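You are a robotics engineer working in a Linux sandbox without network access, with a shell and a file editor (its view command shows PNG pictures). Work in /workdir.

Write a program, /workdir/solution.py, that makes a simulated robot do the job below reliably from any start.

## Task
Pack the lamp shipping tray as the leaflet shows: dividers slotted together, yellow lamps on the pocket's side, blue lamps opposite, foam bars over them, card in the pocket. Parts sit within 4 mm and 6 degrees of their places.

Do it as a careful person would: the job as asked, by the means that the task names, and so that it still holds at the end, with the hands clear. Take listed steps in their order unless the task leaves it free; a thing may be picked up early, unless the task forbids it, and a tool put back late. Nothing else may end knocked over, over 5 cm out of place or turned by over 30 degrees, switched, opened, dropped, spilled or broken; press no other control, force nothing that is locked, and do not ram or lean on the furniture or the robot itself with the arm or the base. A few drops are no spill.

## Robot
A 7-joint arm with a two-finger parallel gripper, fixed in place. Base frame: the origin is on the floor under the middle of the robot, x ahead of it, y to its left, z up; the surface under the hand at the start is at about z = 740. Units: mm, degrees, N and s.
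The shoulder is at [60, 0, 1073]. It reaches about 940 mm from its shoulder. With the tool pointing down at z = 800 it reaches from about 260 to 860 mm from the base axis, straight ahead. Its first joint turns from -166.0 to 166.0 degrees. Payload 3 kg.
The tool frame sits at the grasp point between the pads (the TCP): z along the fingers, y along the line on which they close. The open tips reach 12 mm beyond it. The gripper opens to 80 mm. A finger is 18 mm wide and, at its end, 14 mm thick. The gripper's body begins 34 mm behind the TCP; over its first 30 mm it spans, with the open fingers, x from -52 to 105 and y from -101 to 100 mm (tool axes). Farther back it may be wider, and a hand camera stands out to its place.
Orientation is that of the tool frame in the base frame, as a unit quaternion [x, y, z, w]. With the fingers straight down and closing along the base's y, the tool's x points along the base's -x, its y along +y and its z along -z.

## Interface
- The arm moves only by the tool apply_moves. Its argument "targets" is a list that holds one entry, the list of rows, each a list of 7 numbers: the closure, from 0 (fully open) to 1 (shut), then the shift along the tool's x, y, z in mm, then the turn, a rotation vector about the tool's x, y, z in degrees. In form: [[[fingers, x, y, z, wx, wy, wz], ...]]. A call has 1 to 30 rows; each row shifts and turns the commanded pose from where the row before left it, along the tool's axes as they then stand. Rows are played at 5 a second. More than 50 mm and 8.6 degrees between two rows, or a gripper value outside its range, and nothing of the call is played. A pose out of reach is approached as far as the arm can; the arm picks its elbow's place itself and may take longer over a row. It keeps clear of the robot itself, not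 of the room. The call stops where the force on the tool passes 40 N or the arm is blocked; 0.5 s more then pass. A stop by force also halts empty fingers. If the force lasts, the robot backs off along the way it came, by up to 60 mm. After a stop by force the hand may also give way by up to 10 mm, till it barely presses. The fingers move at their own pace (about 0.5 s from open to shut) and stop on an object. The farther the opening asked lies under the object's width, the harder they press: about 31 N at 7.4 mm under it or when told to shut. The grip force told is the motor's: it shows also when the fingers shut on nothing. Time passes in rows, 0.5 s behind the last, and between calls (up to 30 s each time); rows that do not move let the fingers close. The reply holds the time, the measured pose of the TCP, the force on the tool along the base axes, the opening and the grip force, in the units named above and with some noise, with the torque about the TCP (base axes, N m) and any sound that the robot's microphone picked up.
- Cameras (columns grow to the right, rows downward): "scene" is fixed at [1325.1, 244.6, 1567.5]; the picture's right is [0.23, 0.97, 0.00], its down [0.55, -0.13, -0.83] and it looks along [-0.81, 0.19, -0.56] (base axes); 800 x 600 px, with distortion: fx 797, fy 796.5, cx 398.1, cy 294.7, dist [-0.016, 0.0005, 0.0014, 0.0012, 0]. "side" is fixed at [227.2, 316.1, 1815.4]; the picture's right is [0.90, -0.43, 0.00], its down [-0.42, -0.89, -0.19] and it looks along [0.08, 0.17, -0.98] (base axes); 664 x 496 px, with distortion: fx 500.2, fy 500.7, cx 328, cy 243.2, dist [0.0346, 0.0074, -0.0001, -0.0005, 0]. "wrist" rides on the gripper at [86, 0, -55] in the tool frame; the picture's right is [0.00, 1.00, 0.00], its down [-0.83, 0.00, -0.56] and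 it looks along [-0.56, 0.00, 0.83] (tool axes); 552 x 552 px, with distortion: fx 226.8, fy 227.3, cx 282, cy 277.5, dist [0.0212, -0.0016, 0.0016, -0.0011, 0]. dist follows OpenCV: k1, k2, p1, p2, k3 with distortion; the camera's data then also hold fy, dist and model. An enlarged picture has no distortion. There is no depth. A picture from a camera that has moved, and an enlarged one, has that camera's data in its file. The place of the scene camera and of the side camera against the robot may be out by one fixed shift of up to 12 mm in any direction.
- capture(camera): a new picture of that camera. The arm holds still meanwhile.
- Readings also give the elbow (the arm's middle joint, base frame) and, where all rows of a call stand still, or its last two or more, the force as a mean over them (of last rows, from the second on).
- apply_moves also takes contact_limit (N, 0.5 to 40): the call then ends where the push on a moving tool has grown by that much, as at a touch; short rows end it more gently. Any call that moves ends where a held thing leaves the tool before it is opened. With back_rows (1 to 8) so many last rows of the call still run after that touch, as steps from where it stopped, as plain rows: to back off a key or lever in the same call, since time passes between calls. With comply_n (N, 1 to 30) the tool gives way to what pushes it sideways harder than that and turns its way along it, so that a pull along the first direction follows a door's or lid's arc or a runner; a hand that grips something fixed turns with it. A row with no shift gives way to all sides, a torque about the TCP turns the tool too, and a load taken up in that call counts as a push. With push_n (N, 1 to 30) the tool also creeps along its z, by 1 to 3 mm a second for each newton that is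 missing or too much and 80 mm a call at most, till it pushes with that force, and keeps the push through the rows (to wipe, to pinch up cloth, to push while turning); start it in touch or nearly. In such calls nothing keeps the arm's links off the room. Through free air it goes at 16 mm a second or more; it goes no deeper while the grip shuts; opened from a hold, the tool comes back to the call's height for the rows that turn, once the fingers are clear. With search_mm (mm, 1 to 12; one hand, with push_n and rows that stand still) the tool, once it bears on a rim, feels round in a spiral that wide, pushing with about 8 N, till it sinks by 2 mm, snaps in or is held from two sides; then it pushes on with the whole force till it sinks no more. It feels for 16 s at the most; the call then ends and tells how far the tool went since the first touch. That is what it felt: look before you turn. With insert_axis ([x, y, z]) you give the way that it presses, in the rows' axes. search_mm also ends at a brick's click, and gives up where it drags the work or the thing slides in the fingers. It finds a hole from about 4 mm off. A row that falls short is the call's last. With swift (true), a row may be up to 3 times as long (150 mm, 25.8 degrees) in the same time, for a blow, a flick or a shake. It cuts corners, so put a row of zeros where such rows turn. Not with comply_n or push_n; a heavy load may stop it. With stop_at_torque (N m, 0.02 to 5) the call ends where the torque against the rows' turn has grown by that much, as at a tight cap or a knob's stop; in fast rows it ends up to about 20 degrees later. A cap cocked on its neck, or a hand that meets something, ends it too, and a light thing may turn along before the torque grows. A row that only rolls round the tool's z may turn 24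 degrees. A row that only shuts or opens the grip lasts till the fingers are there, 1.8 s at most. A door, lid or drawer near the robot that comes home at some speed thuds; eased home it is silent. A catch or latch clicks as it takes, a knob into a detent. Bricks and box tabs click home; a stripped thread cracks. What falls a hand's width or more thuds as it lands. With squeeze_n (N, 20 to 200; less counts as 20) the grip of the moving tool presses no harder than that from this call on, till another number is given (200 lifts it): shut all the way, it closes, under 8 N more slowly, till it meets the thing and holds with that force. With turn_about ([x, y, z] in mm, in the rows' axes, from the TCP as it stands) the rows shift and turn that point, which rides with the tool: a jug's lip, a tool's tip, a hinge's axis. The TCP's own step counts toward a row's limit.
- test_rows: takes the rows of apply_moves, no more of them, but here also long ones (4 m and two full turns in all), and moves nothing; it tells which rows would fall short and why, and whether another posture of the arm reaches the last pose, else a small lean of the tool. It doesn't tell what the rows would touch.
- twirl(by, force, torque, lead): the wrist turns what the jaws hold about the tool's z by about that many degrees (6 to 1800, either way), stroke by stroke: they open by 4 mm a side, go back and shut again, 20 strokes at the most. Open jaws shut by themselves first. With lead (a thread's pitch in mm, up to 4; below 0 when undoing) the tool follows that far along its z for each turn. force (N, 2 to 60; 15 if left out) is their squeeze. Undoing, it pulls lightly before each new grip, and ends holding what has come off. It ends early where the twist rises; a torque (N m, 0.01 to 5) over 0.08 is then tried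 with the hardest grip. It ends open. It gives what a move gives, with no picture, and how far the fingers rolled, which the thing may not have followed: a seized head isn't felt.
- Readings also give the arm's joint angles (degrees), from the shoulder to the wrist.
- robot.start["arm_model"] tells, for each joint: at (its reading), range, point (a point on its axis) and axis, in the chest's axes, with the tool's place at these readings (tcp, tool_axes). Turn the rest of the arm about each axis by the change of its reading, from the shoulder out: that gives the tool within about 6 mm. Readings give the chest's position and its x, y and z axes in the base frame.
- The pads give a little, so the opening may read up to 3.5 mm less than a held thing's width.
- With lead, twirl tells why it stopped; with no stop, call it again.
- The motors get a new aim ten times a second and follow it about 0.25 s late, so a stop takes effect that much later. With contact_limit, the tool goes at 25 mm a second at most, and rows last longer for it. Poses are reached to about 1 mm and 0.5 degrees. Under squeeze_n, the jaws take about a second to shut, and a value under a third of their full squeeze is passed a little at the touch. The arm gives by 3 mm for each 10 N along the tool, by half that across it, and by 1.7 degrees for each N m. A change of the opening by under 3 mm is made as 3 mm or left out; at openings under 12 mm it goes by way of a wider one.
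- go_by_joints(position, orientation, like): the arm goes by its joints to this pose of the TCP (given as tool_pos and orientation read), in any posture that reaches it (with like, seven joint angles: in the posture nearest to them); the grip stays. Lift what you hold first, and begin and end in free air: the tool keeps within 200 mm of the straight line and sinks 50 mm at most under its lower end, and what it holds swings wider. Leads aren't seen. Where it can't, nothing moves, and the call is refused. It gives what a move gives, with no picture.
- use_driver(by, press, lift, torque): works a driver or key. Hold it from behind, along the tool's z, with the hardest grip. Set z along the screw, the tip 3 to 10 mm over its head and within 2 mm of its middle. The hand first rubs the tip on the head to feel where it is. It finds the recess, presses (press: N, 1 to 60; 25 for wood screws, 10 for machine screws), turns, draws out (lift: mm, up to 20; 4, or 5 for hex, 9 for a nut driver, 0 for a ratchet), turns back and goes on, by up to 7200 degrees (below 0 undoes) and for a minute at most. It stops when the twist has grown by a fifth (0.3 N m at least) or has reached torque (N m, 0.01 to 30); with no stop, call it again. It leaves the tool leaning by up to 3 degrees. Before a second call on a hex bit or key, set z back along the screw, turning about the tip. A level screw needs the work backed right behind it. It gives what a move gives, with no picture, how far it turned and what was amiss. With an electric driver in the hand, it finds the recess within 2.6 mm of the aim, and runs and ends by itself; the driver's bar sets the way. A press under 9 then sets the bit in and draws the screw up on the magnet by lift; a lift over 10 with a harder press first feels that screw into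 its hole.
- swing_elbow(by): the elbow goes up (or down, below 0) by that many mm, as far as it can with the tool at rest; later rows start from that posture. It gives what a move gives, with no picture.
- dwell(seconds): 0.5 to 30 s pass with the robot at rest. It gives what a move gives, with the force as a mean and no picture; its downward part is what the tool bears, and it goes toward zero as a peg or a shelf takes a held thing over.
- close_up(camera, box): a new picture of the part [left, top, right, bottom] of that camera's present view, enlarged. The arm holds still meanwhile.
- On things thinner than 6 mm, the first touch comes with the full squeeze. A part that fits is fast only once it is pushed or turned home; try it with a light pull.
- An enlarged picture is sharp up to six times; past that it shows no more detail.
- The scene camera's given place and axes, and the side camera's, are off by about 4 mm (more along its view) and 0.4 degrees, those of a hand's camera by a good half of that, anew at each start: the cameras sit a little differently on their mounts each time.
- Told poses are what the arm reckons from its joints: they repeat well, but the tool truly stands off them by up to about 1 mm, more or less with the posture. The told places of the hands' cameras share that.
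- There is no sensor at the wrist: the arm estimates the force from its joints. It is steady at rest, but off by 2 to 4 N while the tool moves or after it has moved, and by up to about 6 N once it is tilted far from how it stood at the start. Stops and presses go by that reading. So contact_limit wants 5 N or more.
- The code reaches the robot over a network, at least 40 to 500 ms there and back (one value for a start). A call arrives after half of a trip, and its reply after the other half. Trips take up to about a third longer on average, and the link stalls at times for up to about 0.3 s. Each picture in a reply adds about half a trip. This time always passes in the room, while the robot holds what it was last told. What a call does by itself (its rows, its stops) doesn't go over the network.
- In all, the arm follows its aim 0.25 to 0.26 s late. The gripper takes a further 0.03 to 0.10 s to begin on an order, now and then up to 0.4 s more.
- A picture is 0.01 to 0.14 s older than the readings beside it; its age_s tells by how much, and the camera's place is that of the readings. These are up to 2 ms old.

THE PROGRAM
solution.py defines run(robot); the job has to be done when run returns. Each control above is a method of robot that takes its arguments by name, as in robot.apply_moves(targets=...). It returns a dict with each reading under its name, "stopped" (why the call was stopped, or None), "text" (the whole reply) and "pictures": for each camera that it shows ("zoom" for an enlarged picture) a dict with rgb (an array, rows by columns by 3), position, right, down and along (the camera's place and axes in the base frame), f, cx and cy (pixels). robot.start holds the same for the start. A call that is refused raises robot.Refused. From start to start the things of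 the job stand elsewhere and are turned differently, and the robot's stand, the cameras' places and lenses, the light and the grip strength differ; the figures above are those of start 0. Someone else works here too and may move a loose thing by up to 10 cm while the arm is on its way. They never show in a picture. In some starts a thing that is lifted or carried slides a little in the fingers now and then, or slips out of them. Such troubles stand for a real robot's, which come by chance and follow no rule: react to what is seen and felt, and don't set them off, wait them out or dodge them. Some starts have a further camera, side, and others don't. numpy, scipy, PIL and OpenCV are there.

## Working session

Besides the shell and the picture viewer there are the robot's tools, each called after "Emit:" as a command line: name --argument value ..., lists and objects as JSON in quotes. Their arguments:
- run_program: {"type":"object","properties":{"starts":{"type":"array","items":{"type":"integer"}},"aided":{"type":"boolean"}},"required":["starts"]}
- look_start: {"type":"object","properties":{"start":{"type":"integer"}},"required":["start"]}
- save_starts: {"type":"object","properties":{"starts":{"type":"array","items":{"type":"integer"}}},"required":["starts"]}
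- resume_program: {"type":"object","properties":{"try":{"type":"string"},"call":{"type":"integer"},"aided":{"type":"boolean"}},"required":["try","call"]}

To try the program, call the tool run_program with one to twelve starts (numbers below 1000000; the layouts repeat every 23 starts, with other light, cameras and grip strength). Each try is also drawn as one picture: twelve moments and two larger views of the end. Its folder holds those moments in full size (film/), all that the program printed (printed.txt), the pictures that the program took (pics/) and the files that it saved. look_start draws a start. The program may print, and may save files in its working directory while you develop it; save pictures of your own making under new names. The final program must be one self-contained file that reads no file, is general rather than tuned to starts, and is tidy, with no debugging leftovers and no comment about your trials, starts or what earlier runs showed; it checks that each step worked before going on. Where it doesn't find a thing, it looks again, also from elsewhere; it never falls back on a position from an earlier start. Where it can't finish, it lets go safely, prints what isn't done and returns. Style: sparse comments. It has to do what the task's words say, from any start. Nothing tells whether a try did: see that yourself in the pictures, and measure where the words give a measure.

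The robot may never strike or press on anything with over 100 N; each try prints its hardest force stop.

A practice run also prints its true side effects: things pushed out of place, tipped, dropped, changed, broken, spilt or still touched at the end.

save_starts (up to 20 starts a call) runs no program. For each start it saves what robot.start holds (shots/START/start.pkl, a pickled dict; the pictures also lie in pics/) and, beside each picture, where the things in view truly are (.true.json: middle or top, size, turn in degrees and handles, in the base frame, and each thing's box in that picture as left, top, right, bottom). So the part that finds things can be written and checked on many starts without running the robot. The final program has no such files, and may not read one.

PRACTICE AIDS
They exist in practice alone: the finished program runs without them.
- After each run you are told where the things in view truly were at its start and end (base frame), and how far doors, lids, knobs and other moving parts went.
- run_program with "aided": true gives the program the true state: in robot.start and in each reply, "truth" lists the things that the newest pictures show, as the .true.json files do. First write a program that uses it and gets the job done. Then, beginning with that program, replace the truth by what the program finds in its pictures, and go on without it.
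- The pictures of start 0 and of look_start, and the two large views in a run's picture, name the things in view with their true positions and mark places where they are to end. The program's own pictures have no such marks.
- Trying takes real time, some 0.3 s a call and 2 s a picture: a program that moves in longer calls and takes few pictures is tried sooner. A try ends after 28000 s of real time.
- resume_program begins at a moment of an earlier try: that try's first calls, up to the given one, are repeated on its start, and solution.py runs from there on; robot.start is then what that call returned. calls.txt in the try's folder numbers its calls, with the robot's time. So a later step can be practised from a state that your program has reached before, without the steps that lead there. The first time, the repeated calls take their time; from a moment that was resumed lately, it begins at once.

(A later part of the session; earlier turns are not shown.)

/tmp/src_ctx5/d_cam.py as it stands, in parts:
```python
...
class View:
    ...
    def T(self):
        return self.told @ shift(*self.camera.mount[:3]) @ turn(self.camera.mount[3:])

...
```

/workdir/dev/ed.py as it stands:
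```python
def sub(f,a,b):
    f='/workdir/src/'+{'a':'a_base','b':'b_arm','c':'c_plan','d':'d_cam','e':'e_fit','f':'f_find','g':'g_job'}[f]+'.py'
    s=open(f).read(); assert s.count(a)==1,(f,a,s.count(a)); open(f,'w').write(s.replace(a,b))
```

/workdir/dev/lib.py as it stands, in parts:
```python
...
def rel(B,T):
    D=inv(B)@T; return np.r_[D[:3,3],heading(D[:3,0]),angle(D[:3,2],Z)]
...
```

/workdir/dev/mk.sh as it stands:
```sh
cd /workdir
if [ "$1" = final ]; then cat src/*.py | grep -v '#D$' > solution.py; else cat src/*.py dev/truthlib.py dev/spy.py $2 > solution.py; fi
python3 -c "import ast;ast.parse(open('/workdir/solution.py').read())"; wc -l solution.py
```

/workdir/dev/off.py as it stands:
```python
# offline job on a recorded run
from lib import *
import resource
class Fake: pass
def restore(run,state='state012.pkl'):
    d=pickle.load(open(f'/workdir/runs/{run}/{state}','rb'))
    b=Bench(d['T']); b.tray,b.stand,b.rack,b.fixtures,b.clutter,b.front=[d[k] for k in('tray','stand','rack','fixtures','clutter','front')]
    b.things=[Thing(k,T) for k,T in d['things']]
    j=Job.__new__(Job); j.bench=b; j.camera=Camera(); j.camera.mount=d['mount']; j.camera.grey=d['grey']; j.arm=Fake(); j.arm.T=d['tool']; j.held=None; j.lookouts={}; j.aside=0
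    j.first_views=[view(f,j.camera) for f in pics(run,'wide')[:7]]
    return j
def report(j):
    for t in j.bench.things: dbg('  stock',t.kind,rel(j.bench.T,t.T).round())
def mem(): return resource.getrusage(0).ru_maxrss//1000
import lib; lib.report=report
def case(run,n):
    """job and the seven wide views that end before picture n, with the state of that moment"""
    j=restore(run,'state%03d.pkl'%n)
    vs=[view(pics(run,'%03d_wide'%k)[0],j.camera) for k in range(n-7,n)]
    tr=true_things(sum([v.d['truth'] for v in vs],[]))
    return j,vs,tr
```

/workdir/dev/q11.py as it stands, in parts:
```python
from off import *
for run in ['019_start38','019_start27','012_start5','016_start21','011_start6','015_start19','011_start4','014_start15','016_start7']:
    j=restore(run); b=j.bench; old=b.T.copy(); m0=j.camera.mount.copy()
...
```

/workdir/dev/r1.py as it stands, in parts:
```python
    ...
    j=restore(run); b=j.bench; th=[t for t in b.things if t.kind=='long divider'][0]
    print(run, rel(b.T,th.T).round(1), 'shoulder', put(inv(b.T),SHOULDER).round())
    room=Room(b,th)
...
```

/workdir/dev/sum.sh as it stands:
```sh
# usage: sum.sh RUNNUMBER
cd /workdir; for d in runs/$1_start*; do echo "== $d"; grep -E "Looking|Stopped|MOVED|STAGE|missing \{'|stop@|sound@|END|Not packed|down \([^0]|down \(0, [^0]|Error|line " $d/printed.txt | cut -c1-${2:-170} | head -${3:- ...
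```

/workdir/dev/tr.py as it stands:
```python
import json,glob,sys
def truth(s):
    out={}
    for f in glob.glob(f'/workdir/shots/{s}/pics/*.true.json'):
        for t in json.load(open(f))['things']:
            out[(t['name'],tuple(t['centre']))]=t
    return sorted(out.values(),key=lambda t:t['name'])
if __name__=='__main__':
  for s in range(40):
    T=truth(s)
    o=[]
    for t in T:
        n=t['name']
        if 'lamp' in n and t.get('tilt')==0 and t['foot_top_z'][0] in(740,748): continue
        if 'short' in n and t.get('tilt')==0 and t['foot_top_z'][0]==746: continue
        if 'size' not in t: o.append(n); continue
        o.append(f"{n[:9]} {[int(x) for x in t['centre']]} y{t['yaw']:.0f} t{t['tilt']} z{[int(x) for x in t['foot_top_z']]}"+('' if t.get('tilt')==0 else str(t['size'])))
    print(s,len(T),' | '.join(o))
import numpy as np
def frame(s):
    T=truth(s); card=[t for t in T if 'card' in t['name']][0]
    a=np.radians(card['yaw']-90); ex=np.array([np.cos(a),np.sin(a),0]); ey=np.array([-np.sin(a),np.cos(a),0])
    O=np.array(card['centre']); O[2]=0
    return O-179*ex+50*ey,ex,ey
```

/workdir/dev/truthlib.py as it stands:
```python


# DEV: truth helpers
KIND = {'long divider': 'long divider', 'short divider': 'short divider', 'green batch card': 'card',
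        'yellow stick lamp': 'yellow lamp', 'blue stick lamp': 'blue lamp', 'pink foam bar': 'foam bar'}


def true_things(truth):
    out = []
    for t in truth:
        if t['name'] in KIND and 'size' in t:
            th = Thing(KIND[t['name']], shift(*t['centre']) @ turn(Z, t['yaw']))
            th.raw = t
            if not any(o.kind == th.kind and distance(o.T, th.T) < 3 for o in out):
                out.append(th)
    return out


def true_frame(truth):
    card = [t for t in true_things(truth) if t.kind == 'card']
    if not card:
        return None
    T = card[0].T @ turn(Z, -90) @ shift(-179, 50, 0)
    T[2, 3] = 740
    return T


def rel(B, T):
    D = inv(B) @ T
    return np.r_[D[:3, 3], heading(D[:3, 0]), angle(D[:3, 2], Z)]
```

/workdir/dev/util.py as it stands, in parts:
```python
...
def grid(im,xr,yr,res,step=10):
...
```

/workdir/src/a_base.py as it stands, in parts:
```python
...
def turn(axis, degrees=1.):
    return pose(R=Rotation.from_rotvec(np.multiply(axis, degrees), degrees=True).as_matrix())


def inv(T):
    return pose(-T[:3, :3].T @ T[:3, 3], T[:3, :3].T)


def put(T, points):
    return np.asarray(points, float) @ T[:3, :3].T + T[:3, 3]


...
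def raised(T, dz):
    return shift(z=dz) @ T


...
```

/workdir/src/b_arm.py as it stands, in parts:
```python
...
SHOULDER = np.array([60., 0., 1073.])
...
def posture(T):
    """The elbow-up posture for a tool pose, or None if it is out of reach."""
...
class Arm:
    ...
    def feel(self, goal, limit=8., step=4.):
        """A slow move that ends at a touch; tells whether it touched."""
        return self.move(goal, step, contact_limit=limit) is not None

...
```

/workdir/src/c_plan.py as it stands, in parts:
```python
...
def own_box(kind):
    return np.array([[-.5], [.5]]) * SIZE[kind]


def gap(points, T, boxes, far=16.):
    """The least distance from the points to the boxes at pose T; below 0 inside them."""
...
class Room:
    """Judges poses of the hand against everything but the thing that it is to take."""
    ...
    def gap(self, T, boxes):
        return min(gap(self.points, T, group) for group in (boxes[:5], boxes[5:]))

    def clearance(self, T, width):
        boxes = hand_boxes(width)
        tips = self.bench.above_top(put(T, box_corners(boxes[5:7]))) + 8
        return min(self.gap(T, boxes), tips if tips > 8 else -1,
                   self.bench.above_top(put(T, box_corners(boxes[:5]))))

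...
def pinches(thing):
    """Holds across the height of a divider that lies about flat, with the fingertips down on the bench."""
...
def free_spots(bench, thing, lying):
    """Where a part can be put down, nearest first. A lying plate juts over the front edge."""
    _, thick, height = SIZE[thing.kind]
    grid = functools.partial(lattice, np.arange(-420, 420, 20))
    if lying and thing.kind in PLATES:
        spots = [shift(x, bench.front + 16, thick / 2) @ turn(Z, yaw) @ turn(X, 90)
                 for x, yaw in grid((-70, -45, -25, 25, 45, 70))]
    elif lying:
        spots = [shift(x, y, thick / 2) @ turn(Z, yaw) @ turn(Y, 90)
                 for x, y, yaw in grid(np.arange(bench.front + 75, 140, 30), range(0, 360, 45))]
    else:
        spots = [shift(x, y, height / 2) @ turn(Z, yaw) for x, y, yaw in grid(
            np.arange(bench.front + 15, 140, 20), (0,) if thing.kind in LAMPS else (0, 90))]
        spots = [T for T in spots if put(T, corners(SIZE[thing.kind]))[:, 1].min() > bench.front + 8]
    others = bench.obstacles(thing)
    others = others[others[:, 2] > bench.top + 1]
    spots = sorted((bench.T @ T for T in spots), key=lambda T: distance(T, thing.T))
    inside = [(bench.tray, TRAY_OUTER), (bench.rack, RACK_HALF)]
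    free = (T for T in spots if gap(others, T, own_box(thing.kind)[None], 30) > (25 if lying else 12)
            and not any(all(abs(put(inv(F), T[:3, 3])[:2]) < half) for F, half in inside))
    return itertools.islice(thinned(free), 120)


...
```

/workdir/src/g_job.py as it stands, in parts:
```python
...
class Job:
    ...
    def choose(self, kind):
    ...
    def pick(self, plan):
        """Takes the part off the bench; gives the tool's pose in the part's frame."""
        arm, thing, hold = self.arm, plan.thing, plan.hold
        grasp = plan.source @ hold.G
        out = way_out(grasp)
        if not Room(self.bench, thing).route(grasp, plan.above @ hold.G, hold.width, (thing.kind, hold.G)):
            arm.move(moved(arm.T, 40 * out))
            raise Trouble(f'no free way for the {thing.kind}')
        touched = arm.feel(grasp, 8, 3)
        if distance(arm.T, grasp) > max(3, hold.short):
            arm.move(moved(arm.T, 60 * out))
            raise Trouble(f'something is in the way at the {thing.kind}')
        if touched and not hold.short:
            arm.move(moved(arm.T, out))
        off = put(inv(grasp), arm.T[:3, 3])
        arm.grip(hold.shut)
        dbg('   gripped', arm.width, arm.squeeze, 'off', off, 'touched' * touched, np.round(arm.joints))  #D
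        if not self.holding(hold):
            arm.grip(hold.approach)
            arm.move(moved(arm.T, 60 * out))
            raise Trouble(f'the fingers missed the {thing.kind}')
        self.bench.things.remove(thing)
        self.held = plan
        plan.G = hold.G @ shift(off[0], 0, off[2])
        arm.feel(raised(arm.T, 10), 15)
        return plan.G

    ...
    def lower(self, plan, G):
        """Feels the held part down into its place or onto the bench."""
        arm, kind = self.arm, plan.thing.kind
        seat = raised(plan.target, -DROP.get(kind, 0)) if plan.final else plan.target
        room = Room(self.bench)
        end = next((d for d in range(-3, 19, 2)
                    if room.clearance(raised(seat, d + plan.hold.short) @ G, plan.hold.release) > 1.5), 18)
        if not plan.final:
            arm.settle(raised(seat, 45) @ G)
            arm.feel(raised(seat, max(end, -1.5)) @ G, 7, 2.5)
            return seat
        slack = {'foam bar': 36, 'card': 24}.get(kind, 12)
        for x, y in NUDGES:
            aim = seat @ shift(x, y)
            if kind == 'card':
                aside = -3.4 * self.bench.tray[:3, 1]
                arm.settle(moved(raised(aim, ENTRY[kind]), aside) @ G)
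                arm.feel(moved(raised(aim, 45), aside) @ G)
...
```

```bash
cd /workdir/dev && cat > e1.py <<'E'
from ed import sub
sub('c', "grid = functools.partial(lattice, np.arange(-420, 420, 20))", "grid = functools.partial(lattice, np.arange(-520, 521, 20))")
sub('c', "for x, yaw in grid((-70, -45, -25, 25, 45, 70))]", "for x, yaw in grid(np.outer((1, -1), (12, 25, 45, 70, 90)).ravel()[:-1])]")
sub('c', "own_box(thing.kind)[None], 30) > (25 if lying else 12)", "own_box(thing.kind)[None]) > 12")
sub('g', "touched = arm.feel(grasp, 8, 3)\n", "touched = arm.feel(grasp, 8, 1.2 if hold.short else 3)\n")
sub('g', "arm.feel(raised(seat, max(end, -1.5)) @ G, 7, 2.5)", "arm.feel(raised(seat, max(end, -1.5)) @ G, 7, 1.6)")
E
python3 e1.py; cat lib.py | head -20; cat > r3.py <<'E'
from off import *
import glob,os
src={}
for run in ('022_start49','022_start47','013_start13'):
    j=restore(run); th=[t for t in j.bench.things if t.kind=='long divider'][0]; src[run]=inv(j.bench.stand if j.bench.stand[:3,0]@j.bench.T[:3,0]>0 else j.bench.stand@turn(Z,180))@th.T
seen=set()
runs=sorted([os.path.basename(os.path.dirname(f)) for f in glob.glob('/workdir/runs/*/state012.pkl')],reverse=True)
for run in runs:
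    lay=int(run.split('start')[1])%23
    if lay in seen or lay%2!=int(sys.argv[1]): continue
    seen.add(lay)
    for name,S in list(src.items())[:1]:
        j=restore(run); b=j.bench; th=[t for t in b.things if t.kind=='long divider'][0]
        st=b.stand if b.stand[:3,0]@b.T[:3,0]>0 else b.stand@turn(Z,180)
        if lay not in (1,3,13): th.T=st@S
        t=time.time()
        try:
            p=j.choose('long divider'); print(lay,'%.0f'%p.cost,p.final,p.hold.slides,round(p.hold.G[0,3]),rel(b.T,p.target).round(),'%.1fs'%(time.time()-t),flush=True)
        except Trouble as e: print(lay,e,'%.1fs'%(time.time()-t),flush=True)
E
(python3 r3.py 0 > /tmp/o0 2>&1 &  python3 r3.py 1 > /tmp/o1 2>&1; wait); cat /tmp/o0 /tmp/o1
```

```text
import sys,glob,pickle,time,os
sys.path.insert(0,'/workdir/dev')
for f in sorted(glob.glob('/workdir/src/*.py'))+['/workdir/dev/truthlib.py']:
    exec(compile(open(f).read(),f,'exec'))
from util import load,show
from tr import truth,frame
np.set_printoptions(suppress=True,linewidth=200,precision=2)
def toolof(d): return pose(d['tool_pos'],Rotation.from_quat(d['orientation']).as_matrix())
def view(f,cam):
    d=load(f); v=View(d,cam,toolof(d),d['grip']) if d['rgb'].shape[1]==552 else View(d,cam); v.d=d; v.name=f; return v
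def pics(run,pat): return sorted(glob.glob(f'/workdir/runs/{run}/p*{pat}*.pkl'))
def trueT(s):
    O,ex,ey=frame(s); return pose([O[0],O[1],740],np.array([ex,ey,Z]).T)
def rough_cam(run):
    cam=Camera(); s=int(run.split('start')[1]); B=trueT(s)
    if os.path.exists(f'/workdir/runs/{run}/cal.npy'): cam.mount[:]=np.load(f'/workdir/runs/{run}/cal.npy')[4:10]
    cam.learn_grey([view(f,cam) for f in pics(run,'wide')[:6]],put(B,lattice(span(-400,400,10),span(-260,140,10),[0]))); return cam
def calT(run): c=np.load(f'/workdir/runs/{run}/cal.npy'); return shift(c[0],c[1],c[2]-70)@turn(Z,c[3])
PAL=np.array([(150,90,30),(255,230,0),(255,90,170),(0,80,255),(0,200,0),(155,155,155),(90,110,110),(0,0,0)],float)
def paint(v): return (np.clip(v.colours@PAL,0,255)*np.where(v.open,1,.3)[...,None]).astype(np.uint8)
4 109 False False -100 [ 340. -259.    2.   90.   90.] 3.3s
2 103 False False 104 [ 340. -258.    2.   90.   90.] 4.8s
0 no long divider within reach 0.1s
22 100 False False -100 [ 280. -258.    2.   45.   90.] 3.1s
14 111 False False -100 [ 500. -259.    2.   12.   90.] 3.0s
10 112 False False -100 [ 440. -258.    2.   12.   90.] 3.4s
8 106 False False -100 [ 520. -259.    2.   45.   90.] 2.6s
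20 116 False False -100 [ 440. -258.    2.   12.   90.] 2.7s
18 132 False False 29 [ 440. -259.    2.   25.   90.] 2.7s
16 109 False False 108 [ 360. -258.    2.  -12.   90.] 3.5s
12 113 False False 108 [ 340. -259.    2.   90.   90.] 3.3s
6 no long divider within reach 0.1s
9 109 False False -100 [ 340. -258.    2.   90.   90.] 3.5s
5 106 False False 104 [ 340. -259.    2.   90.   90.] 4.6s
3 111 False False -100 [ 500. -259.    2.   12.   90.] 3.6s
1 120 False False 108 [ 360. -258.    2.  -12.   90.] 3.7s
15 108 False False 104 [ 360. -258.    2.  -12.   90.] 4.4s
21 103 False False -100 [ 300. -259.    2.   70.   90.] 2.7s
7 105 False False -100 [ 280. -259.    2.   45.   90.] 3.0s
19 122 False False -100 [ 440. -259.    2.   12.   90.] 2.3s
17 126 False False -100 [ 440. -258.    2.   12.   90.] 2.3s
13 99 False False 100 [ 340. -259.    2.   90.   90.] 4.3s
11 113 False False -95 [ 340. -258.    2.   90.   90.] 2.1s
```

```bash
cd /workdir/dev && cat > r4.py <<'E'
from off import *
j=restore('022_start49'); th=[t for t in j.bench.things if t.kind=='long divider'][0]; S=inv(j.bench.stand if j.bench.stand[:3,0]@j.bench.T[:3,0]>0 else j.bench.stand@turn(Z,180))@th.T
for run in ('021_start23','011_start6'):
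    j=restore(run); b=j.bench; th=[t for t in b.things if t.kind=='long divider'][0]
    st=b.stand if b.stand[:3,0]@b.T[:3,0]>0 else b.stand@turn(Z,180)
    print(rel(b.T,th.T).round()); th.T=st@S; room=Room(b,th)
    print('own gap',gap(room.points,th.T,own_box(th.kind)[None]), 'clutter gap',gap(b.clutter,th.T,own_box(th.kind)[None]),'shoulder',put(inv(b.T),SHOULDER).round())
    print(sorted([(round(room.clearance(raised(th.T@h.G,h.short),h.approach),1),round(h.G[0,3]),posture(th.T@h.G) is not None) for h in pinches(th)])[::-1][:5])
E
python3 r4.py; cd ..; sh dev/mk.sh dev
```

```text
[349. -68.  25.  88.   0.]
own gap 1.5513171633891716 clutter gap 3.5493788688497006 shoulder [-260. -620.  333.]
[(10.0, 108, False), (10.0, 108, False), (8.0, 108, False), (8.0, 108, False), (7.7, 104, False)]
[311. -50.  31.  90.   0.]
own gap 1.551317163389058 clutter gap 3.11739065265954 shoulder [-260. -620.  333.]
[(8.6, 108, False), (8.6, 108, False), (8.2, 108, False), (8.2, 108, False), (7.3, -95, False)]
1972 solution.py
```

Emit:
run_program --starts '[49,59,61,62]' --aided true

```text
start 49: the program ran to its end; ended at 677 s after 402 calls; force stops 0; side effects: none; picture: runs/023_start49/film.png
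truly, at the start (base frame, mm): long divider middle [684.0, -276.0, 745.0], turned 3.0 degrees; short divider middle [670.0, -132.0, 771.0], turned 0.0 degrees; short divider middle [670.0, -165.0, 771.0], turned 0.0 degrees; short divider middle [670.0, -198.0, 771.0], turned 0.0 degrees; green batch card middle [670.0, -99.0, 783.0], turned 0.0 degrees; yellow stick lamp middle [475.0, 272.0, 797.0], turned 30.0 degrees; yellow stick lamp middle [856.0, 385.0, 797.0], turned 119.0 degrees; yellow stick lamp middle [600.0, 439.0, 797.0], turned 57.0 degrees; yellow stick lamp middle [875.0, 256.0, 797.0], turned -144.0 degrees; pink foam bar middle [518.0, -144.0, 749.0], turned 87.0 degrees; blue stick lamp middle [577.0, 348.0, 805.0], turned -90.0 degrees; blue stick lamp middle [504.0, 411.0, 797.0], turned 144.0 degrees; blue stick lamp middle [497.0, 348.0, 797.0], turned -28.0 degrees; blue stick lamp middle [661.0, 435.0, 797.0], turned 48.0 degrees; pink foam bar middle [538.0, 125.0, 749.0], turned 110.0 degrees; yellow lead middle [618.0, 515.0, 743.0]
truly, at the end (base frame, mm): long divider middle [719.0, 80.0, 799.0], turned 90.0 degrees; short divider middle [719.0, 26.0, 799.0], turned 0.0 degrees; short divider middle [719.0, 80.0, 799.0], turned 0.0 degrees; short divider middle [720.0, 134.0, 799.0], turned 0.0 degrees; green batch card middle [639.0, 135.0, 802.0], turned 90.0 degrees; yellow stick lamp middle [687.0, 107.0, 803.0], turned 30.0 degrees; yellow stick lamp middle [687.0, 0.0, 803.0], turned 148.0 degrees; yellow stick lamp middle [686.0, 161.0, 803.0], turned 57.0 degrees; yellow stick lamp middle [686.0, 53.0, 803.0], turned -85.0 degrees; pink foam bar middle [754.0, 81.0, 833.0], turned 90.0 degrees; blue stick lamp middle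 [752.0, 53.0, 803.0], turned -91.0 degrees; blue stick lamp middle [752.0, -1.0, 803.0], turned 144.0 degrees; blue stick lamp middle [753.0, 107.0, 803.0], turned -12.0 degrees; blue stick lamp middle [752.0, 161.0, 803.0], turned 47.0 degrees; pink foam bar middle [687.0, 79.0, 833.0], turned 90.0 degrees; lamp shipping tray middle [716.0, 80.0, 775.0], turned -90.0 degrees
truly, parts that move: brown sample box right front ear turns from 90 (shut) to 0 (open) degrees: -0 at the start, -0 to -0 on the way, -0 at the end

start 59: the program ran to its end; ended at 824 s after 445 calls; force stops 0; side effects: none; picture: runs/023_start59/film.png
truly, at the start (base frame, mm): long divider middle [681.0, 149.0, 754.0], turned 53.0 degrees; short divider middle [567.0, 239.0, 771.0], turned 45.0 degrees; short divider middle [590.0, 216.0, 771.0], turned 45.0 degrees; short divider middle [614.0, 192.0, 771.0], turned 45.0 degrees; green batch card middle [544.0, 262.0, 783.0], turned 45.0 degrees; yellow stick lamp middle [71.0, 478.0, 797.0], turned 115.0 degrees; yellow stick lamp middle [401.0, 731.0, 797.0], turned 48.0 degrees; yellow stick lamp middle [200.0, 645.0, 797.0], turned 26.0 degrees; yellow stick lamp middle [366.0, 773.0, 797.0], turned -150.0 degrees; pink foam bar middle [343.0, 207.0, 749.0], turned 123.0 degrees; blue stick lamp middle [137.0, 612.0, 797.0], turned 39.0 degrees; blue stick lamp middle [246.0, 330.0, 797.0], turned -144.0 degrees; blue stick lamp middle [166.0, 398.0, 797.0], turned 103.0 degrees; blue stick lamp middle [105.0, 541.0, 797.0], turned 130.0 degrees; pink foam bar middle [336.0, 347.0, 749.0], turned -40.0 degrees; yellow lead middle [73.0, 660.0, 743.0]
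truly, at the end (base frame, mm): long divider middle [452.0, 424.0, 799.0], turned 135.0 degrees; short divider middle [491.0, 386.0, 799.0], turned 45.0 degrees; short divider middle [414.0, 462.0, 799.0], turned 45.0 degrees; short divider middle [453.0, 425.0, 799.0], turned 45.0 degrees; green batch card middle [358.0, 407.0, 802.0], turned 136.0 degrees; yellow stick lamp middle [486.0, 344.0, 803.0], turned 10.0 degrees; yellow stick lamp middle [448.0, 382.0, 803.0], turned 4.0 degrees; yellow stick lamp middle [372.0, 458.0, 803.0], turned 26.0 degrees; yellow stick lamp middle [410.0, 419.0, 803.0], turned -135.0 degrees; pink foam bar middle [475.0, 448.0, 833.0], turned 134.0 degrees; blue stick lamp middle [495.0, 429.0, 803.0], turned 37.0 degrees; blue stick lamp middle [456.0, 467.0, 803.0], turned -100.0 degrees; blue stick lamp middle [533.0, 390.0, 803.0], turned 29.0 degrees; blue stick lamp middle [418.0, 504.0, 803.0], turned 129.0 degrees; pink foam bar middle [430.0, 400.0, 833.0], turned 135.0 degrees; lamp shipping tray middle [450.0, 421.0, 775.0], turned -45.0 degrees

start 61: the program ran to its end; ended at 674 s after 387 calls; force stops 0; side effects: none; picture: runs/023_start61/film.png
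truly, at the start (base frame, mm): long divider middle [690.0, 159.0, 765.0], turned 40.0 degrees; short divider middle [567.0, 239.0, 771.0], turned 45.0 degrees; short divider middle [590.0, 216.0, 771.0], turned 45.0 degrees; short divider middle [614.0, 192.0, 771.0], turned 45.0 degrees; green batch card middle [544.0, 262.0, 783.0], turned 45.0 degrees; yellow stick lamp middle [388.0, 667.0, 797.0], turned 67.0 degrees; yellow stick lamp middle [97.0, 475.0, 797.0], turned -6.0 degrees; yellow stick lamp middle [112.0, 577.0, 797.0], turned 55.0 degrees; yellow stick lamp middle [139.0, 642.0, 797.0], turned -154.0 degrees; pink foam bar middle [216.0, 329.0, 749.0], turned 127.0 degrees; blue stick lamp middle [213.0, 667.0, 797.0], turned -170.0 degrees; blue stick lamp middle [206.0, 556.0, 805.0], turned -45.0 degrees; blue stick lamp middle [400.0, 788.0, 797.0], turned -82.0 degrees; blue stick lamp middle [293.0, 644.0, 805.0], turned -45.0 degrees; pink foam bar middle [333.0, 325.0, 749.0], turned -45.0 degrees; remote middle [610.0, 6.0, 748.0], turned -48.0 degrees
truly, at the end (base frame, mm): long divider middle [453.0, 424.0, 799.0], turned 135.0 degrees; short divider middle [491.0, 386.0, 799.0], turned 45.0 degrees; short divider middle [415.0, 462.0, 799.0], turned 45.0 degrees; short divider middle [453.0, 424.0, 799.0], turned 45.0 degrees; green batch card middle [358.0, 409.0, 802.0], turned 135.0 degrees; yellow stick lamp middle [373.0, 458.0, 803.0], turned 67.0 degrees; yellow stick lamp middle [411.0, 419.0, 803.0], turned -6.0 degrees; yellow stick lamp middle [449.0, 381.0, 803.0], turned 55.0 degrees; yellow stick lamp middle [486.0, 343.0, 803.0], turned -169.0 degrees; pink foam bar middle [428.0, 401.0, 833.0], turned 135.0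 degrees; blue stick lamp middle [419.0, 505.0, 803.0], turned -170.0 degrees; blue stick lamp middle [496.0, 428.0, 803.0], turned -46.0 degrees; blue stick lamp middle [457.0, 466.0, 803.0], turned 22.0 degrees; blue stick lamp middle [534.0, 390.0, 803.0], turned -91.0 degrees; pink foam bar middle [477.0, 446.0, 833.0], turned -45.0 degrees; lamp shipping tray middle [451.0, 421.0, 775.0], turned -45.0 degrees

start 62: the program ran to its end; ended at 668 s after 383 calls; force stops 0; side effects: none; picture: runs/023_start62/film.png
truly, at the start (base frame, mm): long divider middle [637.0, 169.0, 771.0], turned 45.0 degrees; short divider middle [567.0, 239.0, 771.0], turned 45.0 degrees; short divider middle [590.0, 216.0, 771.0], turned 45.0 degrees; short divider middle [614.0, 192.0, 771.0], turned 45.0 degrees; green batch card middle [544.0, 262.0, 783.0], turned 45.0 degrees; yellow stick lamp middle [60.0, 490.0, 797.0], turned 55.0 degrees; yellow stick lamp middle [120.0, 592.0, 797.0], turned 142.0 degrees; yellow stick lamp middle [542.0, 536.0, 797.0], turned -20.0 degrees; yellow stick lamp middle [399.0, 706.0, 797.0], turned 30.0 degrees; pink foam bar middle [302.0, 287.0, 749.0], turned -39.0 degrees; blue stick lamp middle [110.0, 421.0, 797.0], turned 103.0 degrees; blue stick lamp middle [185.0, 384.0, 797.0], turned -21.0 degrees; blue stick lamp middle [339.0, 755.0, 797.0], turned -64.0 degrees; blue stick lamp middle [199.0, 672.0, 797.0], turned 142.0 degrees; pink foam bar middle [360.0, 332.0, 749.0], turned -45.0 degrees; lamp shipping tray middle [450.0, 422.0, 775.0], turned -45.0 degrees
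truly, at the end (base frame, mm): long divider middle [453.0, 424.0, 799.0], turned 135.0 degrees; short divider middle [491.0, 386.0, 799.0], turned 45.0 degrees; short divider middle [453.0, 424.0, 799.0], turned 45.0 degrees; short divider middle [414.0, 462.0, 799.0], turned 45.0 degrees; green batch card middle [358.0, 408.0, 802.0], turned 135.0 degrees; yellow stick lamp middle [448.0, 381.0, 803.0], turned 55.0 degrees; yellow stick lamp middle [410.0, 420.0, 803.0], turned 141.0 degrees; yellow stick lamp middle [372.0, 458.0, 803.0], turned -20.0 degrees; yellow stick lamp middle [487.0, 343.0, 803.0], turned 15.0 degrees; pink foam bar middle [476.0, 446.0, 833.0], turned -45.0 degrees; blue stick lamp middle [457.0, 467.0, 803.0], turned 103.0 degrees; blue stick lamp middle [495.0, 428.0, 803.0], turned -21.0 degrees; blue stick lamp middle [533.0, 390.0, 803.0], turned 86.0 degrees; blue stick lamp middle [419.0, 505.0, 803.0], turned 142.0 degrees; pink foam bar middle [429.0, 401.0, 833.0], turned -45.0 degrees; lamp shipping tray middle [450.0, 421.0, 775.0], turned -45.0 degrees
```

```bash
cd /workdir && sh dev/sum.sh 023 200 40; ls runs/023_start62 | grep -v pkl
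```

```text
== runs/023_start49
long divider STAGE cost 90 G [-99.6   6.5  -0.3] [  -0. -130. -125.] from [356. -36.   6.  93.  98.] to [ 520. -258.    2.   45.   90.] [call 45 p12 t57 real 113 cpu 53 392MB]
   down (2.5, 0) aim -3 touched height 3.3 [-0.4  1.1  0.2] 3.1
   down (2.5, 0) aim -3 touched height 21.0 [1.2 2.4 1.9] 30.8
   down (-2.5, 0) aim -3  height -0.0 [-0.6  1.9  2.2] 30.8
END [call 402 p68 t677 real 505 cpu 154 392MB]
== runs/023_start59
long divider STAGE cost 93 G [99.6  6.9  0.2] [  -0. -126. -129.] from [357. -33.  15.  98.  85.] to [ 340. -258.    2.   90.   90.] [call 42 p12 t61 real 117 cpu 54 394MB]
foam bar STAGE cost 140 G [-54.   0.   6.] [-0. -0. 90.] from [ -28. -137.    9. -175.    0.] to [260.  80.   9. 180.   0.] [call 379 p71 t712 real 530 cpu 174 394MB]
END [call 445 p80 t824 real 592 cpu 178 394MB]
== runs/023_start61
foam bar STAGE cost 111 G [0. 0. 6.] [-0. -0. 90.] from [ -15. -155.    9.  179.    0.] to [ 160. -180.    9.  180.    0.] [call 322 p59 t575 real 445 cpu 147 356MB]
END [call 387 p68 t674 real 497 cpu 151 356MB]
== runs/023_start62
foam bar STAGE cost 151 G [-54.   0.   6.] [-0. -0. 90.] from [   0. -131.    9.  180.    0.] to [ 240. -220.    9.  180.    0.] [call 318 p59 t571 real 465 cpu 159 347MB]
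END [call 383 p68 t668 real 518 cpu 163 347MB]
calls.txt
film
film.png
pics
printed.txt
solution.py
```

Emit:
run_program --starts '[63,64,65,66]' --aided true

```text
start 63: the program ran to its end; ended at 845 s after 421 calls; force stops 0; side effects: none; picture: runs/024_start63/film.png
truly, at the start (base frame, mm): long divider middle [726.0, -317.0, 765.0], turned 12.0 degrees; short divider middle [670.0, -182.0, 771.0], turned 0.0 degrees; short divider middle [670.0, -215.0, 771.0], turned 0.0 degrees; short divider middle [670.0, -248.0, 771.0], turned 0.0 degrees; green batch card middle [670.0, -149.0, 783.0], turned 0.0 degrees; yellow stick lamp middle [480.0, 247.0, 797.0], turned -99.0 degrees; yellow stick lamp middle [507.0, 333.0, 797.0], turned -65.0 degrees; yellow stick lamp middle [874.0, 273.0, 797.0], turned 45.0 degrees; yellow stick lamp middle [864.0, 103.0, 797.0], turned 177.0 degrees; pink foam bar middle [508.0, 22.0, 749.0], turned -93.0 degrees; blue stick lamp middle [571.0, 400.0, 797.0], turned 149.0 degrees; blue stick lamp middle [646.0, 375.0, 797.0], turned 23.0 degrees; blue stick lamp middle [701.0, 298.0, 805.0], turned -90.0 degrees; blue stick lamp middle [832.0, 193.0, 797.0], turned -18.0 degrees; pink foam bar middle [587.0, 6.0, 749.0], turned -93.0 degrees; remote middle [535.0, -377.0, 748.0], turned -93.0 degrees
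truly, at the end (base frame, mm): long divider middle [720.0, 29.0, 799.0], turned 90.0 degrees; short divider middle [720.0, -25.0, 799.0], turned 0.0 degrees; short divider middle [720.0, 29.0, 799.0], turned 0.0 degrees; short divider middle [721.0, 83.0, 799.0], turned 0.0 degrees; green batch card middle [640.0, 84.0, 802.0], turned 90.0 degrees; yellow stick lamp middle [687.0, 56.0, 803.0], turned -98.0 degrees; yellow stick lamp middle [687.0, 110.0, 803.0], turned -65.0 degrees; yellow stick lamp middle [687.0, -51.0, 803.0], turned 75.0 degrees; yellow stick lamp middle [687.0, 2.0, 803.0], turned -168.0 degrees; pink foam bar middle [754.0, 30.0, 833.0], turned -90.0 degrees; blue stick lamp middle [753.0, 111.0, 803.0], turned 149.0 degrees; blue stick lamp middle [754.0, 3.0, 803.0], turned 23.0 degrees; blue stick lamp middle [753.0, -51.0, 803.0], turned -135.0 degrees; blue stick lamp middle [753.0, 57.0, 803.0], turned 117.0 degrees; pink foam bar middle [687.0, 29.0, 833.0], turned 90.0 degrees; lamp shipping tray middle [716.0, 29.0, 775.0], turned -90.0 degrees

start 64: the program ran to its end; ended at 673 s after 382 calls; force stops 0; side effects: none; picture: runs/024_start64/film.png
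truly, at the start (base frame, mm): long divider middle [648.0, 212.0, 765.0], turned 32.0 degrees; short divider middle [602.0, 345.0, 771.0], turned 45.0 degrees; short divider middle [626.0, 322.0, 771.0], turned 45.0 degrees; short divider middle [649.0, 298.0, 771.0], turned 45.0 degrees; green batch card middle [579.0, 368.0, 783.0], turned 45.0 degrees; yellow stick lamp middle [102.0, 681.0, 797.0], turned -133.0 degrees; yellow stick lamp middle [288.0, 616.0, 805.0], turned -45.0 degrees; yellow stick lamp middle [332.0, 660.0, 805.0], turned -45.0 degrees; yellow stick lamp middle [352.0, 839.0, 797.0], turned 150.0 degrees; pink foam bar middle [332.0, 391.0, 749.0], turned 142.0 degrees; blue stick lamp middle [235.0, 772.0, 797.0], turned -8.0 degrees; blue stick lamp middle [170.0, 742.0, 797.0], turned -122.0 degrees; blue stick lamp middle [440.0, 738.0, 797.0], turned -84.0 degrees; blue stick lamp middle [169.0, 535.0, 797.0], turned 43.0 degrees; pink foam bar middle [390.0, 442.0, 749.0], turned -46.0 degrees; yellow lead middle [109.0, 766.0, 743.0]
truly, at the end (base frame, mm): long divider middle [488.0, 530.0, 799.0], turned 135.0 degrees; short divider middle [528.0, 492.0, 799.0], turned 46.0 degrees; short divider middle [489.0, 530.0, 799.0], turned 45.0 degrees; short divider middle [450.0, 568.0, 799.0], turned 45.0 degrees; green batch card middle [391.0, 513.0, 802.0], turned 135.0 degrees; yellow stick lamp middle [407.0, 564.0, 803.0], turned -132.0 degrees; yellow stick lamp middle [447.0, 525.0, 803.0], turned -45.0 degrees; yellow stick lamp middle [485.0, 487.0, 803.0], turned -45.0 degrees; yellow stick lamp middle [523.0, 449.0, 803.0], turned -135.0 degrees; pink foam bar middle [512.0, 552.0, 833.0], turned 135.0 degrees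; blue stick lamp middle [569.0, 497.0, 803.0], turned 36.0 degrees; blue stick lamp middle [531.0, 535.0, 803.0], turned -122.0 degrees; blue stick lamp middle [492.0, 573.0, 803.0], turned 21.0 degrees; blue stick lamp middle [454.0, 610.0, 803.0], turned 43.0 degrees; pink foam bar middle [464.0, 507.0, 833.0], turned 135.0 degrees; lamp shipping tray middle [486.0, 527.0, 775.0], turned -45.0 degrees

start 65: the program ran to its end; ended at 1310 s after 802 calls; force stops 1, the hardest at 45 N; side effects: none; picture: runs/024_start65/film.png
truly, at the start (base frame, mm): long divider middle [741.0, 231.0, 765.0], turned 53.0 degrees; short divider middle [638.0, 310.0, 771.0], turned 45.0 degrees; short divider middle [661.0, 286.0, 771.0], turned 45.0 degrees; short divider middle [684.0, 263.0, 771.0], turned 45.0 degrees; green batch card middle [614.0, 333.0, 783.0], turned 45.0 degrees; yellow stick lamp middle [211.0, 511.0, 797.0], turned -115.0 degrees; yellow stick lamp middle [286.0, 754.0, 797.0], turned -111.0 degrees; yellow stick lamp middle [276.0, 458.0, 797.0], turned 125.0 degrees; yellow stick lamp middle [412.0, 824.0, 797.0], turned 173.0 degrees; pink foam bar middle [368.0, 331.0, 749.0], turned -48.0 degrees; blue stick lamp middle [233.0, 583.0, 805.0], turned -45.0 degrees; blue stick lamp middle [533.0, 667.0, 797.0], turned -11.0 degrees; blue stick lamp middle [110.0, 613.0, 797.0], turned 79.0 degrees; blue stick lamp middle [453.0, 719.0, 797.0], turned -77.0 degrees; pink foam bar middle [431.0, 402.0, 749.0], turned -45.0 degrees
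truly, at the end (base frame, mm): long divider middle [699.0, 252.0, 840.0], turned 133.0 degrees; short divider middle [638.0, 310.0, 771.0], turned 45.0 degrees; short divider middle [699.0, 252.0, 840.0], turned 43.0 degrees; short divider middle [665.0, 290.0, 859.0], turned 43.0 degrees; green batch card middle [614.0, 334.0, 783.0], turned 45.0 degrees; yellow stick lamp middle [211.0, 511.0, 797.0], turned -115.0 degrees; yellow stick lamp middle [286.0, 754.0, 797.0], turned -111.0 degrees; yellow stick lamp middle [276.0, 458.0, 797.0], turned 125.0 degrees; yellow stick lamp middle [412.0, 824.0, 797.0], turned 173.0 degrees; pink foam bar middle [368.0, 331.0, 749.0], turned -48.0 degrees; blue stick lamp middle [233.0, 583.0, 805.0], turned -45.0 degrees; blue stick lamp middle [533.0, 667.0, 797.0], turned -11.0 degrees; blue stick lamp middle [110.0, 613.0, 797.0], turned 79.0 degrees; blue stick lamp middle [453.0, 719.0, 797.0], turned -77.0 degrees; pink foam bar middle [431.0, 402.0, 749.0], turned -45.0 degrees; yellow lead middle [144.0, 731.0, 743.0]

start 66: the program ran to its end; ended at 686 s after 404 calls; force stops 0; side effects: none; picture: runs/024_start66/film.png
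truly, at the start (base frame, mm): long divider middle [739.0, 281.0, 765.0], turned 41.0 degrees; short divider middle [602.0, 345.0, 771.0], turned 45.0 degrees; short divider middle [626.0, 322.0, 771.0], turned 45.0 degrees; short divider middle [649.0, 298.0, 771.0], turned 45.0 degrees; green batch card middle [579.0, 368.0, 783.0], turned 45.0 degrees; yellow stick lamp middle [244.0, 572.0, 805.0], turned -45.0 degrees; yellow stick lamp middle [213.0, 725.0, 797.0], turned 94.0 degrees; yellow stick lamp middle [103.0, 626.0, 797.0], turned 79.0 degrees; yellow stick lamp middle [429.0, 798.0, 797.0], turned -27.0 degrees; pink foam bar middle [383.0, 334.0, 749.0], turned -34.0 degrees; blue stick lamp middle [353.0, 837.0, 797.0], turned -17.0 degrees; blue stick lamp middle [136.0, 711.0, 797.0], turned 29.0 degrees; blue stick lamp middle [270.0, 802.0, 797.0], turned -24.0 degrees; blue stick lamp middle [150.0, 545.0, 797.0], turned -106.0 degrees; pink foam bar middle [395.0, 438.0, 749.0], turned -45.0 degrees; lamp shipping tray middle [485.0, 528.0, 775.0], turned -45.0 degrees
truly, at the end (base frame, mm): long divider middle [489.0, 530.0, 799.0], turned 135.0 degrees; short divider middle [527.0, 491.0, 799.0], turned 45.0 degrees; short divider middle [488.0, 529.0, 799.0], turned 45.0 degrees; short divider middle [451.0, 568.0, 799.0], turned 45.0 degrees; green batch card middle [394.0, 514.0, 802.0], turned 135.0 degrees; yellow stick lamp middle [484.0, 487.0, 803.0], turned -45.0 degrees; yellow stick lamp middle [446.0, 526.0, 803.0], turned 94.0 degrees; yellow stick lamp middle [408.0, 563.0, 803.0], turned 79.0 degrees; yellow stick lamp middle [523.0, 449.0, 803.0], turned 2.0 degrees; pink foam bar middle [511.0, 554.0, 833.0],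 turned -45.0 degrees; blue stick lamp middle [493.0, 573.0, 803.0], turned -77.0 degrees; blue stick lamp middle [532.0, 534.0, 803.0], turned 29.0 degrees; blue stick lamp middle [569.0, 497.0, 803.0], turned 52.0 degrees; blue stick lamp middle [455.0, 610.0, 803.0], turned -106.0 degrees; pink foam bar middle [465.0, 506.0, 833.0], turned 135.0 degrees; lamp shipping tray middle [486.0, 527.0, 775.0], turned -45.0 degrees
```

```bash
cd /workdir && sh dev/sum.sh 024 200 12; cut -c1-220 runs/024_start65/printed.txt | grep -v '^       ' | grep -v "stock.*lamp\|stock foam\|stock card" | sed -n 10,110p
```

```text
== runs/024_start63
foam bar STAGE cost 123 G [0. 0. 6.] [-0. -0. 90.] from [  25. -133.    9.  177.    0.] to [-360.  -76.    9.  -90.    0.] [call 314 p59 t654 real 449 cpu 139 365MB]
Looking again: something is in the way at the foam bar
END [call 421 p77 t845 real 542 cpu 155 462MB]
== runs/024_start64
foam bar STAGE cost 91 G [-54.   0.   6.] [-9.  9. 90.] from [  -7. -132.    9.  179.    0.] to [ -80. -220.    9.    0.    0.] [call 318 p59 t569 real 422 cpu 135 359MB]
END [call 382 p68 t672 real 467 cpu 139 359MB]
== runs/024_start65
   down (2.5, 0) aim -3 touched height 32.9 [ 0.6  1.9 -0.5] 3.1
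   down (-2.5, 0) aim -3 touched height 31.8 [ 0.6  1.3 -0.4] 3.1
   down (0, 2) aim -3 touched height 32.6 [0.4 2.3 1.1] 3.1
   down (0, -2) aim -3 touched height 32.8 [ 0.1 -0.3  0.1] 3.1
   down (4.5, 0) aim -3 touched height 33.6 [0.5 2.2 1.4] 3.1
   down (-4.5, 0) aim -3 touched height 22.8 [-0.7  0.2 -1.2] 3.1
Looking again: the short divider does not go in
   stop@133: stopped in row 19: the force on the tool passed its limit at 45 N (the [0.8 0.7 4.7]
  missing {'short divider': 2} front -275.0 [call 172 p27 t252 real 233 cpu 100 560MB]
Looking again: no short divider within reach
  missing {'short divider': 2, 'card': 1} front -275.0 [call 258 p44 t390 real 381 cpu 188 644MB]
  missing {'card': 1} front -275.0 [call 305 p54 t461 real 469 cpu 250 737MB]
== runs/024_start66
blue lamp STAGE cost 88 G [ 0.  0. 32.] [ -0. -42.   0.] from [-313.  123.   57.  105.    0.] to [-360.  -99.   57.   75.    0.] [call 186 p36 t315 real 262 cpu 101 374MB]
foam bar STAGE cost 88 G [-54.   0.   6.] [-9.  9. 90.] from [   0. -130.    9. -180.    0.] to [ -80. -219.    9.   -0.    0.] [call 337 p63 t584 real 446 cpu 154 374MB]
END [call 404 p72 t686 real 491 cpu 158 374MB]
  stock short divider [212. -50.  31.  90.   0.] err[ 0.5 -2.1  0. ] tilt 0/0
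  missing {} front -275.0 [call 43 p12 t55 real 110 cpu 47 372MB]
long divider packs cost 17 G [-40.   0.  22.] [-0.  0.  0.] from [341. -34.  25. -82.   0.] to [ 0.  0. 59.  0.  0.] [call 43 p12 t55 real 110 cpu 47 372MB]
   look e0.63 c0.32 shift [0.5 0.2 0. ] err[ 0.4 -2.3  0. ] tilt 0/0
   look e0.55 c0.32 shift [0.1 0.  0. ] err[ 0.3 -2.2  0. ] tilt 0/0
   gripped 3.1 45.2 off [-0.4  0.2 -0.3]  [ 31.  59. -15.  71.  16.  52. -40.]
   in hand err[ 1.7 -0.1  0.1] tilt 0/0
   down (0, 0) aim -3  height -0.4 [0.7 0.4 3.6] 3.1
   seated e0.60 c0.32 [-0.5 -0.6  0.   0.1  0. ]
   rests e0.60 c0.32 [-0.5 -0.6  0.   0.1  0. ] err[ 0.4 -0.7  0. ] tilt 0/0 true err[ 0.8 -0.1  0. ] tilt 0/0
short divider packs cost 33 G [-30.   0.  22.] [-0.  0.  0.] from [278. -50.  31. -90.   0.] to [-54.   0.  59. -90.   0.] [call 64 p15 t115 real 124 cpu 49 372MB]
   look e0.61 c0.38 shift [-0.   0.6  0. ] err[ 0.4 -1.7  0. ] tilt 0/0
   look e0.63 c0.36 shift [ 0.4 -0.2  0. ] err[ 0.5 -1.2  0. ] tilt 0/0
   gripped 3.1 44.7 off [-0.1  0.1  0.8]  [ 36.  50. -15.  88.  16.  45. -30.]
   in hand err[ 0.3 -1.6  1. ] tilt 0/0
   down (0, 0) aim -3  height 0.5 [-0.4  1.5  6.8] 3.1
   seated e0.62 c0.38 [-0.6 -0.7  0.  -0.1  0. ]
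   rests e0.62 c0.38 [-0.6 -0.7  0.  -0.1  0. ] err[ 0.6 -1.6  0. ] tilt 0/0 true err[ 1.3 -2.1  0. ] tilt 0/0
short divider packs cost 31 G [30.  0. 22.] [-0.  0.  0.] from [245. -50.  31. -90.   0.] to [  0.   0.  59. -90.   0.] [call 85 p18 t147 real 134 cpu 50 372MB]
   look e0.59 c0.38 shift [0.1 0.1 0. ] err[ 0.2 -1.6  0. ] tilt 0/0
   look e0.50 c0.35 shift [0.6 0.3 0. ] err[-0.1 -1.   0. ] tilt 0/0
   gripped 3.1 45.1 off [0.  0.1 0.2]  [ 38.  40. -14. 106.  15.  36. -30.]
   in hand err[0.7 2.1 6.9] tilt 0/8
   down (0, 0) aim -3 touched height 32.5 [2.8 3.1 0.7] 3.1
   down (2.5, 0) aim -3 touched height 32.9 [ 0.6  1.9 -0.5] 3.1
   down (-2.5, 0) aim -3 touched height 31.8 [ 0.6  1.3 -0.4] 3.1
   down (0, 2) aim -3 touched height 32.6 [0.4 2.3 1.1] 3.1
   down (0, -2) aim -3 touched height 32.8 [ 0.1 -0.3  0.1] 3.1
   down (4.5, 0) aim -3 touched height 33.6 [0.5 2.2 1.4] 3.1
   down (-4.5, 0) aim -3 touched height 22.8 [-0.7  0.2 -1.2] 3.1
Looking again: the short divider does not go in
[call 132 p20 t208 real 156 cpu 51 372MB]
   stop@133: stopped in row 19: the force on the tool passed its limit at 45 N (the [0.8 0.7 4.7]
  missing {'short divider': 2} front -275.0 [call 172 p27 t252 real 233 cpu 100 560MB]
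  stock short divider [-43. 244.  75.  -5.  55.] err[-253.9  292.1   43.8] tilt 55/0
  stock short divider [ 28. 159.  27.  -2.  31.] err[-182.8  206.9   -4.3] tilt 31/0
  missing {} front -275.0 [call 222 p37 t325 real 306 cpu 140 599MB]
Looking again: no short divider within reach
[call 222 p37 t325 real 308 cpu 141 599MB]
  missing {'short divider': 2, 'card': 1} front -275.0 [call 258 p44 t390 real 381 cpu 188 644MB]
  stock short divider [-44. 240.  77.  -1.  53.] err[-255.3  288.4   46.2] tilt 53/0
  stock short divider [-585.  249.   98.  179.  152.] err[-795.7  297.9   67.3] tilt 152/0
  missing {'card': 1} front -275.0 [call 305 p54 t461 real 469 cpu 250 737MB]
Looking again: no short divider within reach
[call 305 p54 t461 real 470 cpu 250 737MB]
  stock short divider [ 275. -132.   57.    1.   18.] err[ -2.5 -85.9 -49.7] tilt 18/21
  missing {'short divider': 1, 'card': 1} front -275.0 [call 338 p61 t523 real 534 cpu 298 737MB]
  stock short divider [ 275. -132.   57.    1.   18.] err[ -2.5 -85.9 -49.7] tilt 18/21
  stock short divider [-37. 235.  80.  -4.  51.] err[-247.7  283.1   49.3] tilt 51/0
  missing {} front -275.0 [call 381 p71 t591 real 602 cpu 342 737MB]
short divider packs cost 14 G [30.  0. 22.] [-0.  0.  0.] from [ 275. -132.   57. -179.   18.] to [  0.   0.  59. -90.   0.] [call 381 p71 t591 real 602 cpu 342 737MB]
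   look e0.25 c0.60 shift [ 4.9 -2.8  5.3] err[-14.5 -88.8 -39.2] tilt 20/21
Looking again: the short divider is not where it was
[call 384 p72 t626 real 612 cpu 343 737MB]
  stock short divider [602. 157.  19.   3.  29.] err[306.8 202.1 -80.7] tilt 29/21
  missing {'short divider': 1, 'card': 1} front -275.0 [call 420 p79 t662 real 675 cpu 391 737MB]
  stock short divider [602. 157.  19.   3.  29.] err[306.8 202.1 -80.7] tilt 29/21
  stock short divider [-43. 244.  75.  -5.  56.] err[-254.5  292.    43.7] tilt 56/0
  missing {} front -275.0 [call 470 p89 t735 real 743 cpu 434 753MB]
Looking again: no short divider within reach
[call 470 p89 t735 real 743 cpu 435 753MB]
  missing {'short divider': 2} front -275.0 [call 506 p96 t799 real 810 cpu 481 753MB]
  stock short divider [-42. 244.  75.   0.  55.] err[-252.7  292.2   43.5] tilt 55/0
  stock short divider [-596.  263.   95.   -3.  143.] err[-807.5  311.3   64.4] tilt 143/0
  missing {} front -275.0 [call 553 p106 t872 real 873 cpu 519 753MB]
Looking again: no short divider within reach
[call 553 p106 t872 real 873 cpu 520 753MB]
  missing {'short divider': 2} front -275.0 [call 585 p113 t933 real 933 cpu 561 753MB]
  stock short divider [-53. 231.  84.  -1.  53.] err[-263.9  279.1   52.7] tilt 53/0
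  stock short divider [-593.  255.  101.    1.  144.] err[-804.5  303.9   69.9] tilt 144/0
  missing {} front -275.0 [call 635 p123 t1006 real 995 cpu 598 753MB]
Looking again: no short divider within reach
[call 635 p123 t1006 real 996 cpu 599 753MB]
  missing {'short divider': 2, 'card': 1} front -275.0 [call 672 p130 t1072 real 1062 cpu 644 753MB]
  stock short divider [-44. 245.  74.  -4.  55.] err[-255.2  293.    43.1] tilt 55/0
  stock short divider [-593.  259.   98.   -2.  145.] err[-804.1  307.9   67.1] tilt 145/0
  missing {} front -275.0 [call 721 p140 t1144 real 1147 cpu 705 753MB]
Looking again: no short divider within reach
[call 721 p140 t1144 real 1147 cpu 705 753MB]
  missing {'short divider': 2} front -275.0 [call 756 p147 t1208 real 1213 cpu 752 753MB]
  stock short divider [ -49.  235.   81. -178.   53.] err[-260.   282.7   50.2] tilt 53/0
  stock short divider [-592.  259.   99.   -2.  143.] err[-803.1  307.1   67.6] tilt 143/0
  missing {} front -275.0 [call 800 p157 t1277 real 1269 cpu 788 753MB]
Looking again: no short divider within reach
[call 800 p157 t1277 real 1270 cpu 789 753MB]
Not packed: 2 x short divider, 4 x blue lamp, 4 x yellow lamp, 2 x foam bar, 1 x card
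END [call 802 p157 t1310 real 1277 cpu 789 753MB]
```

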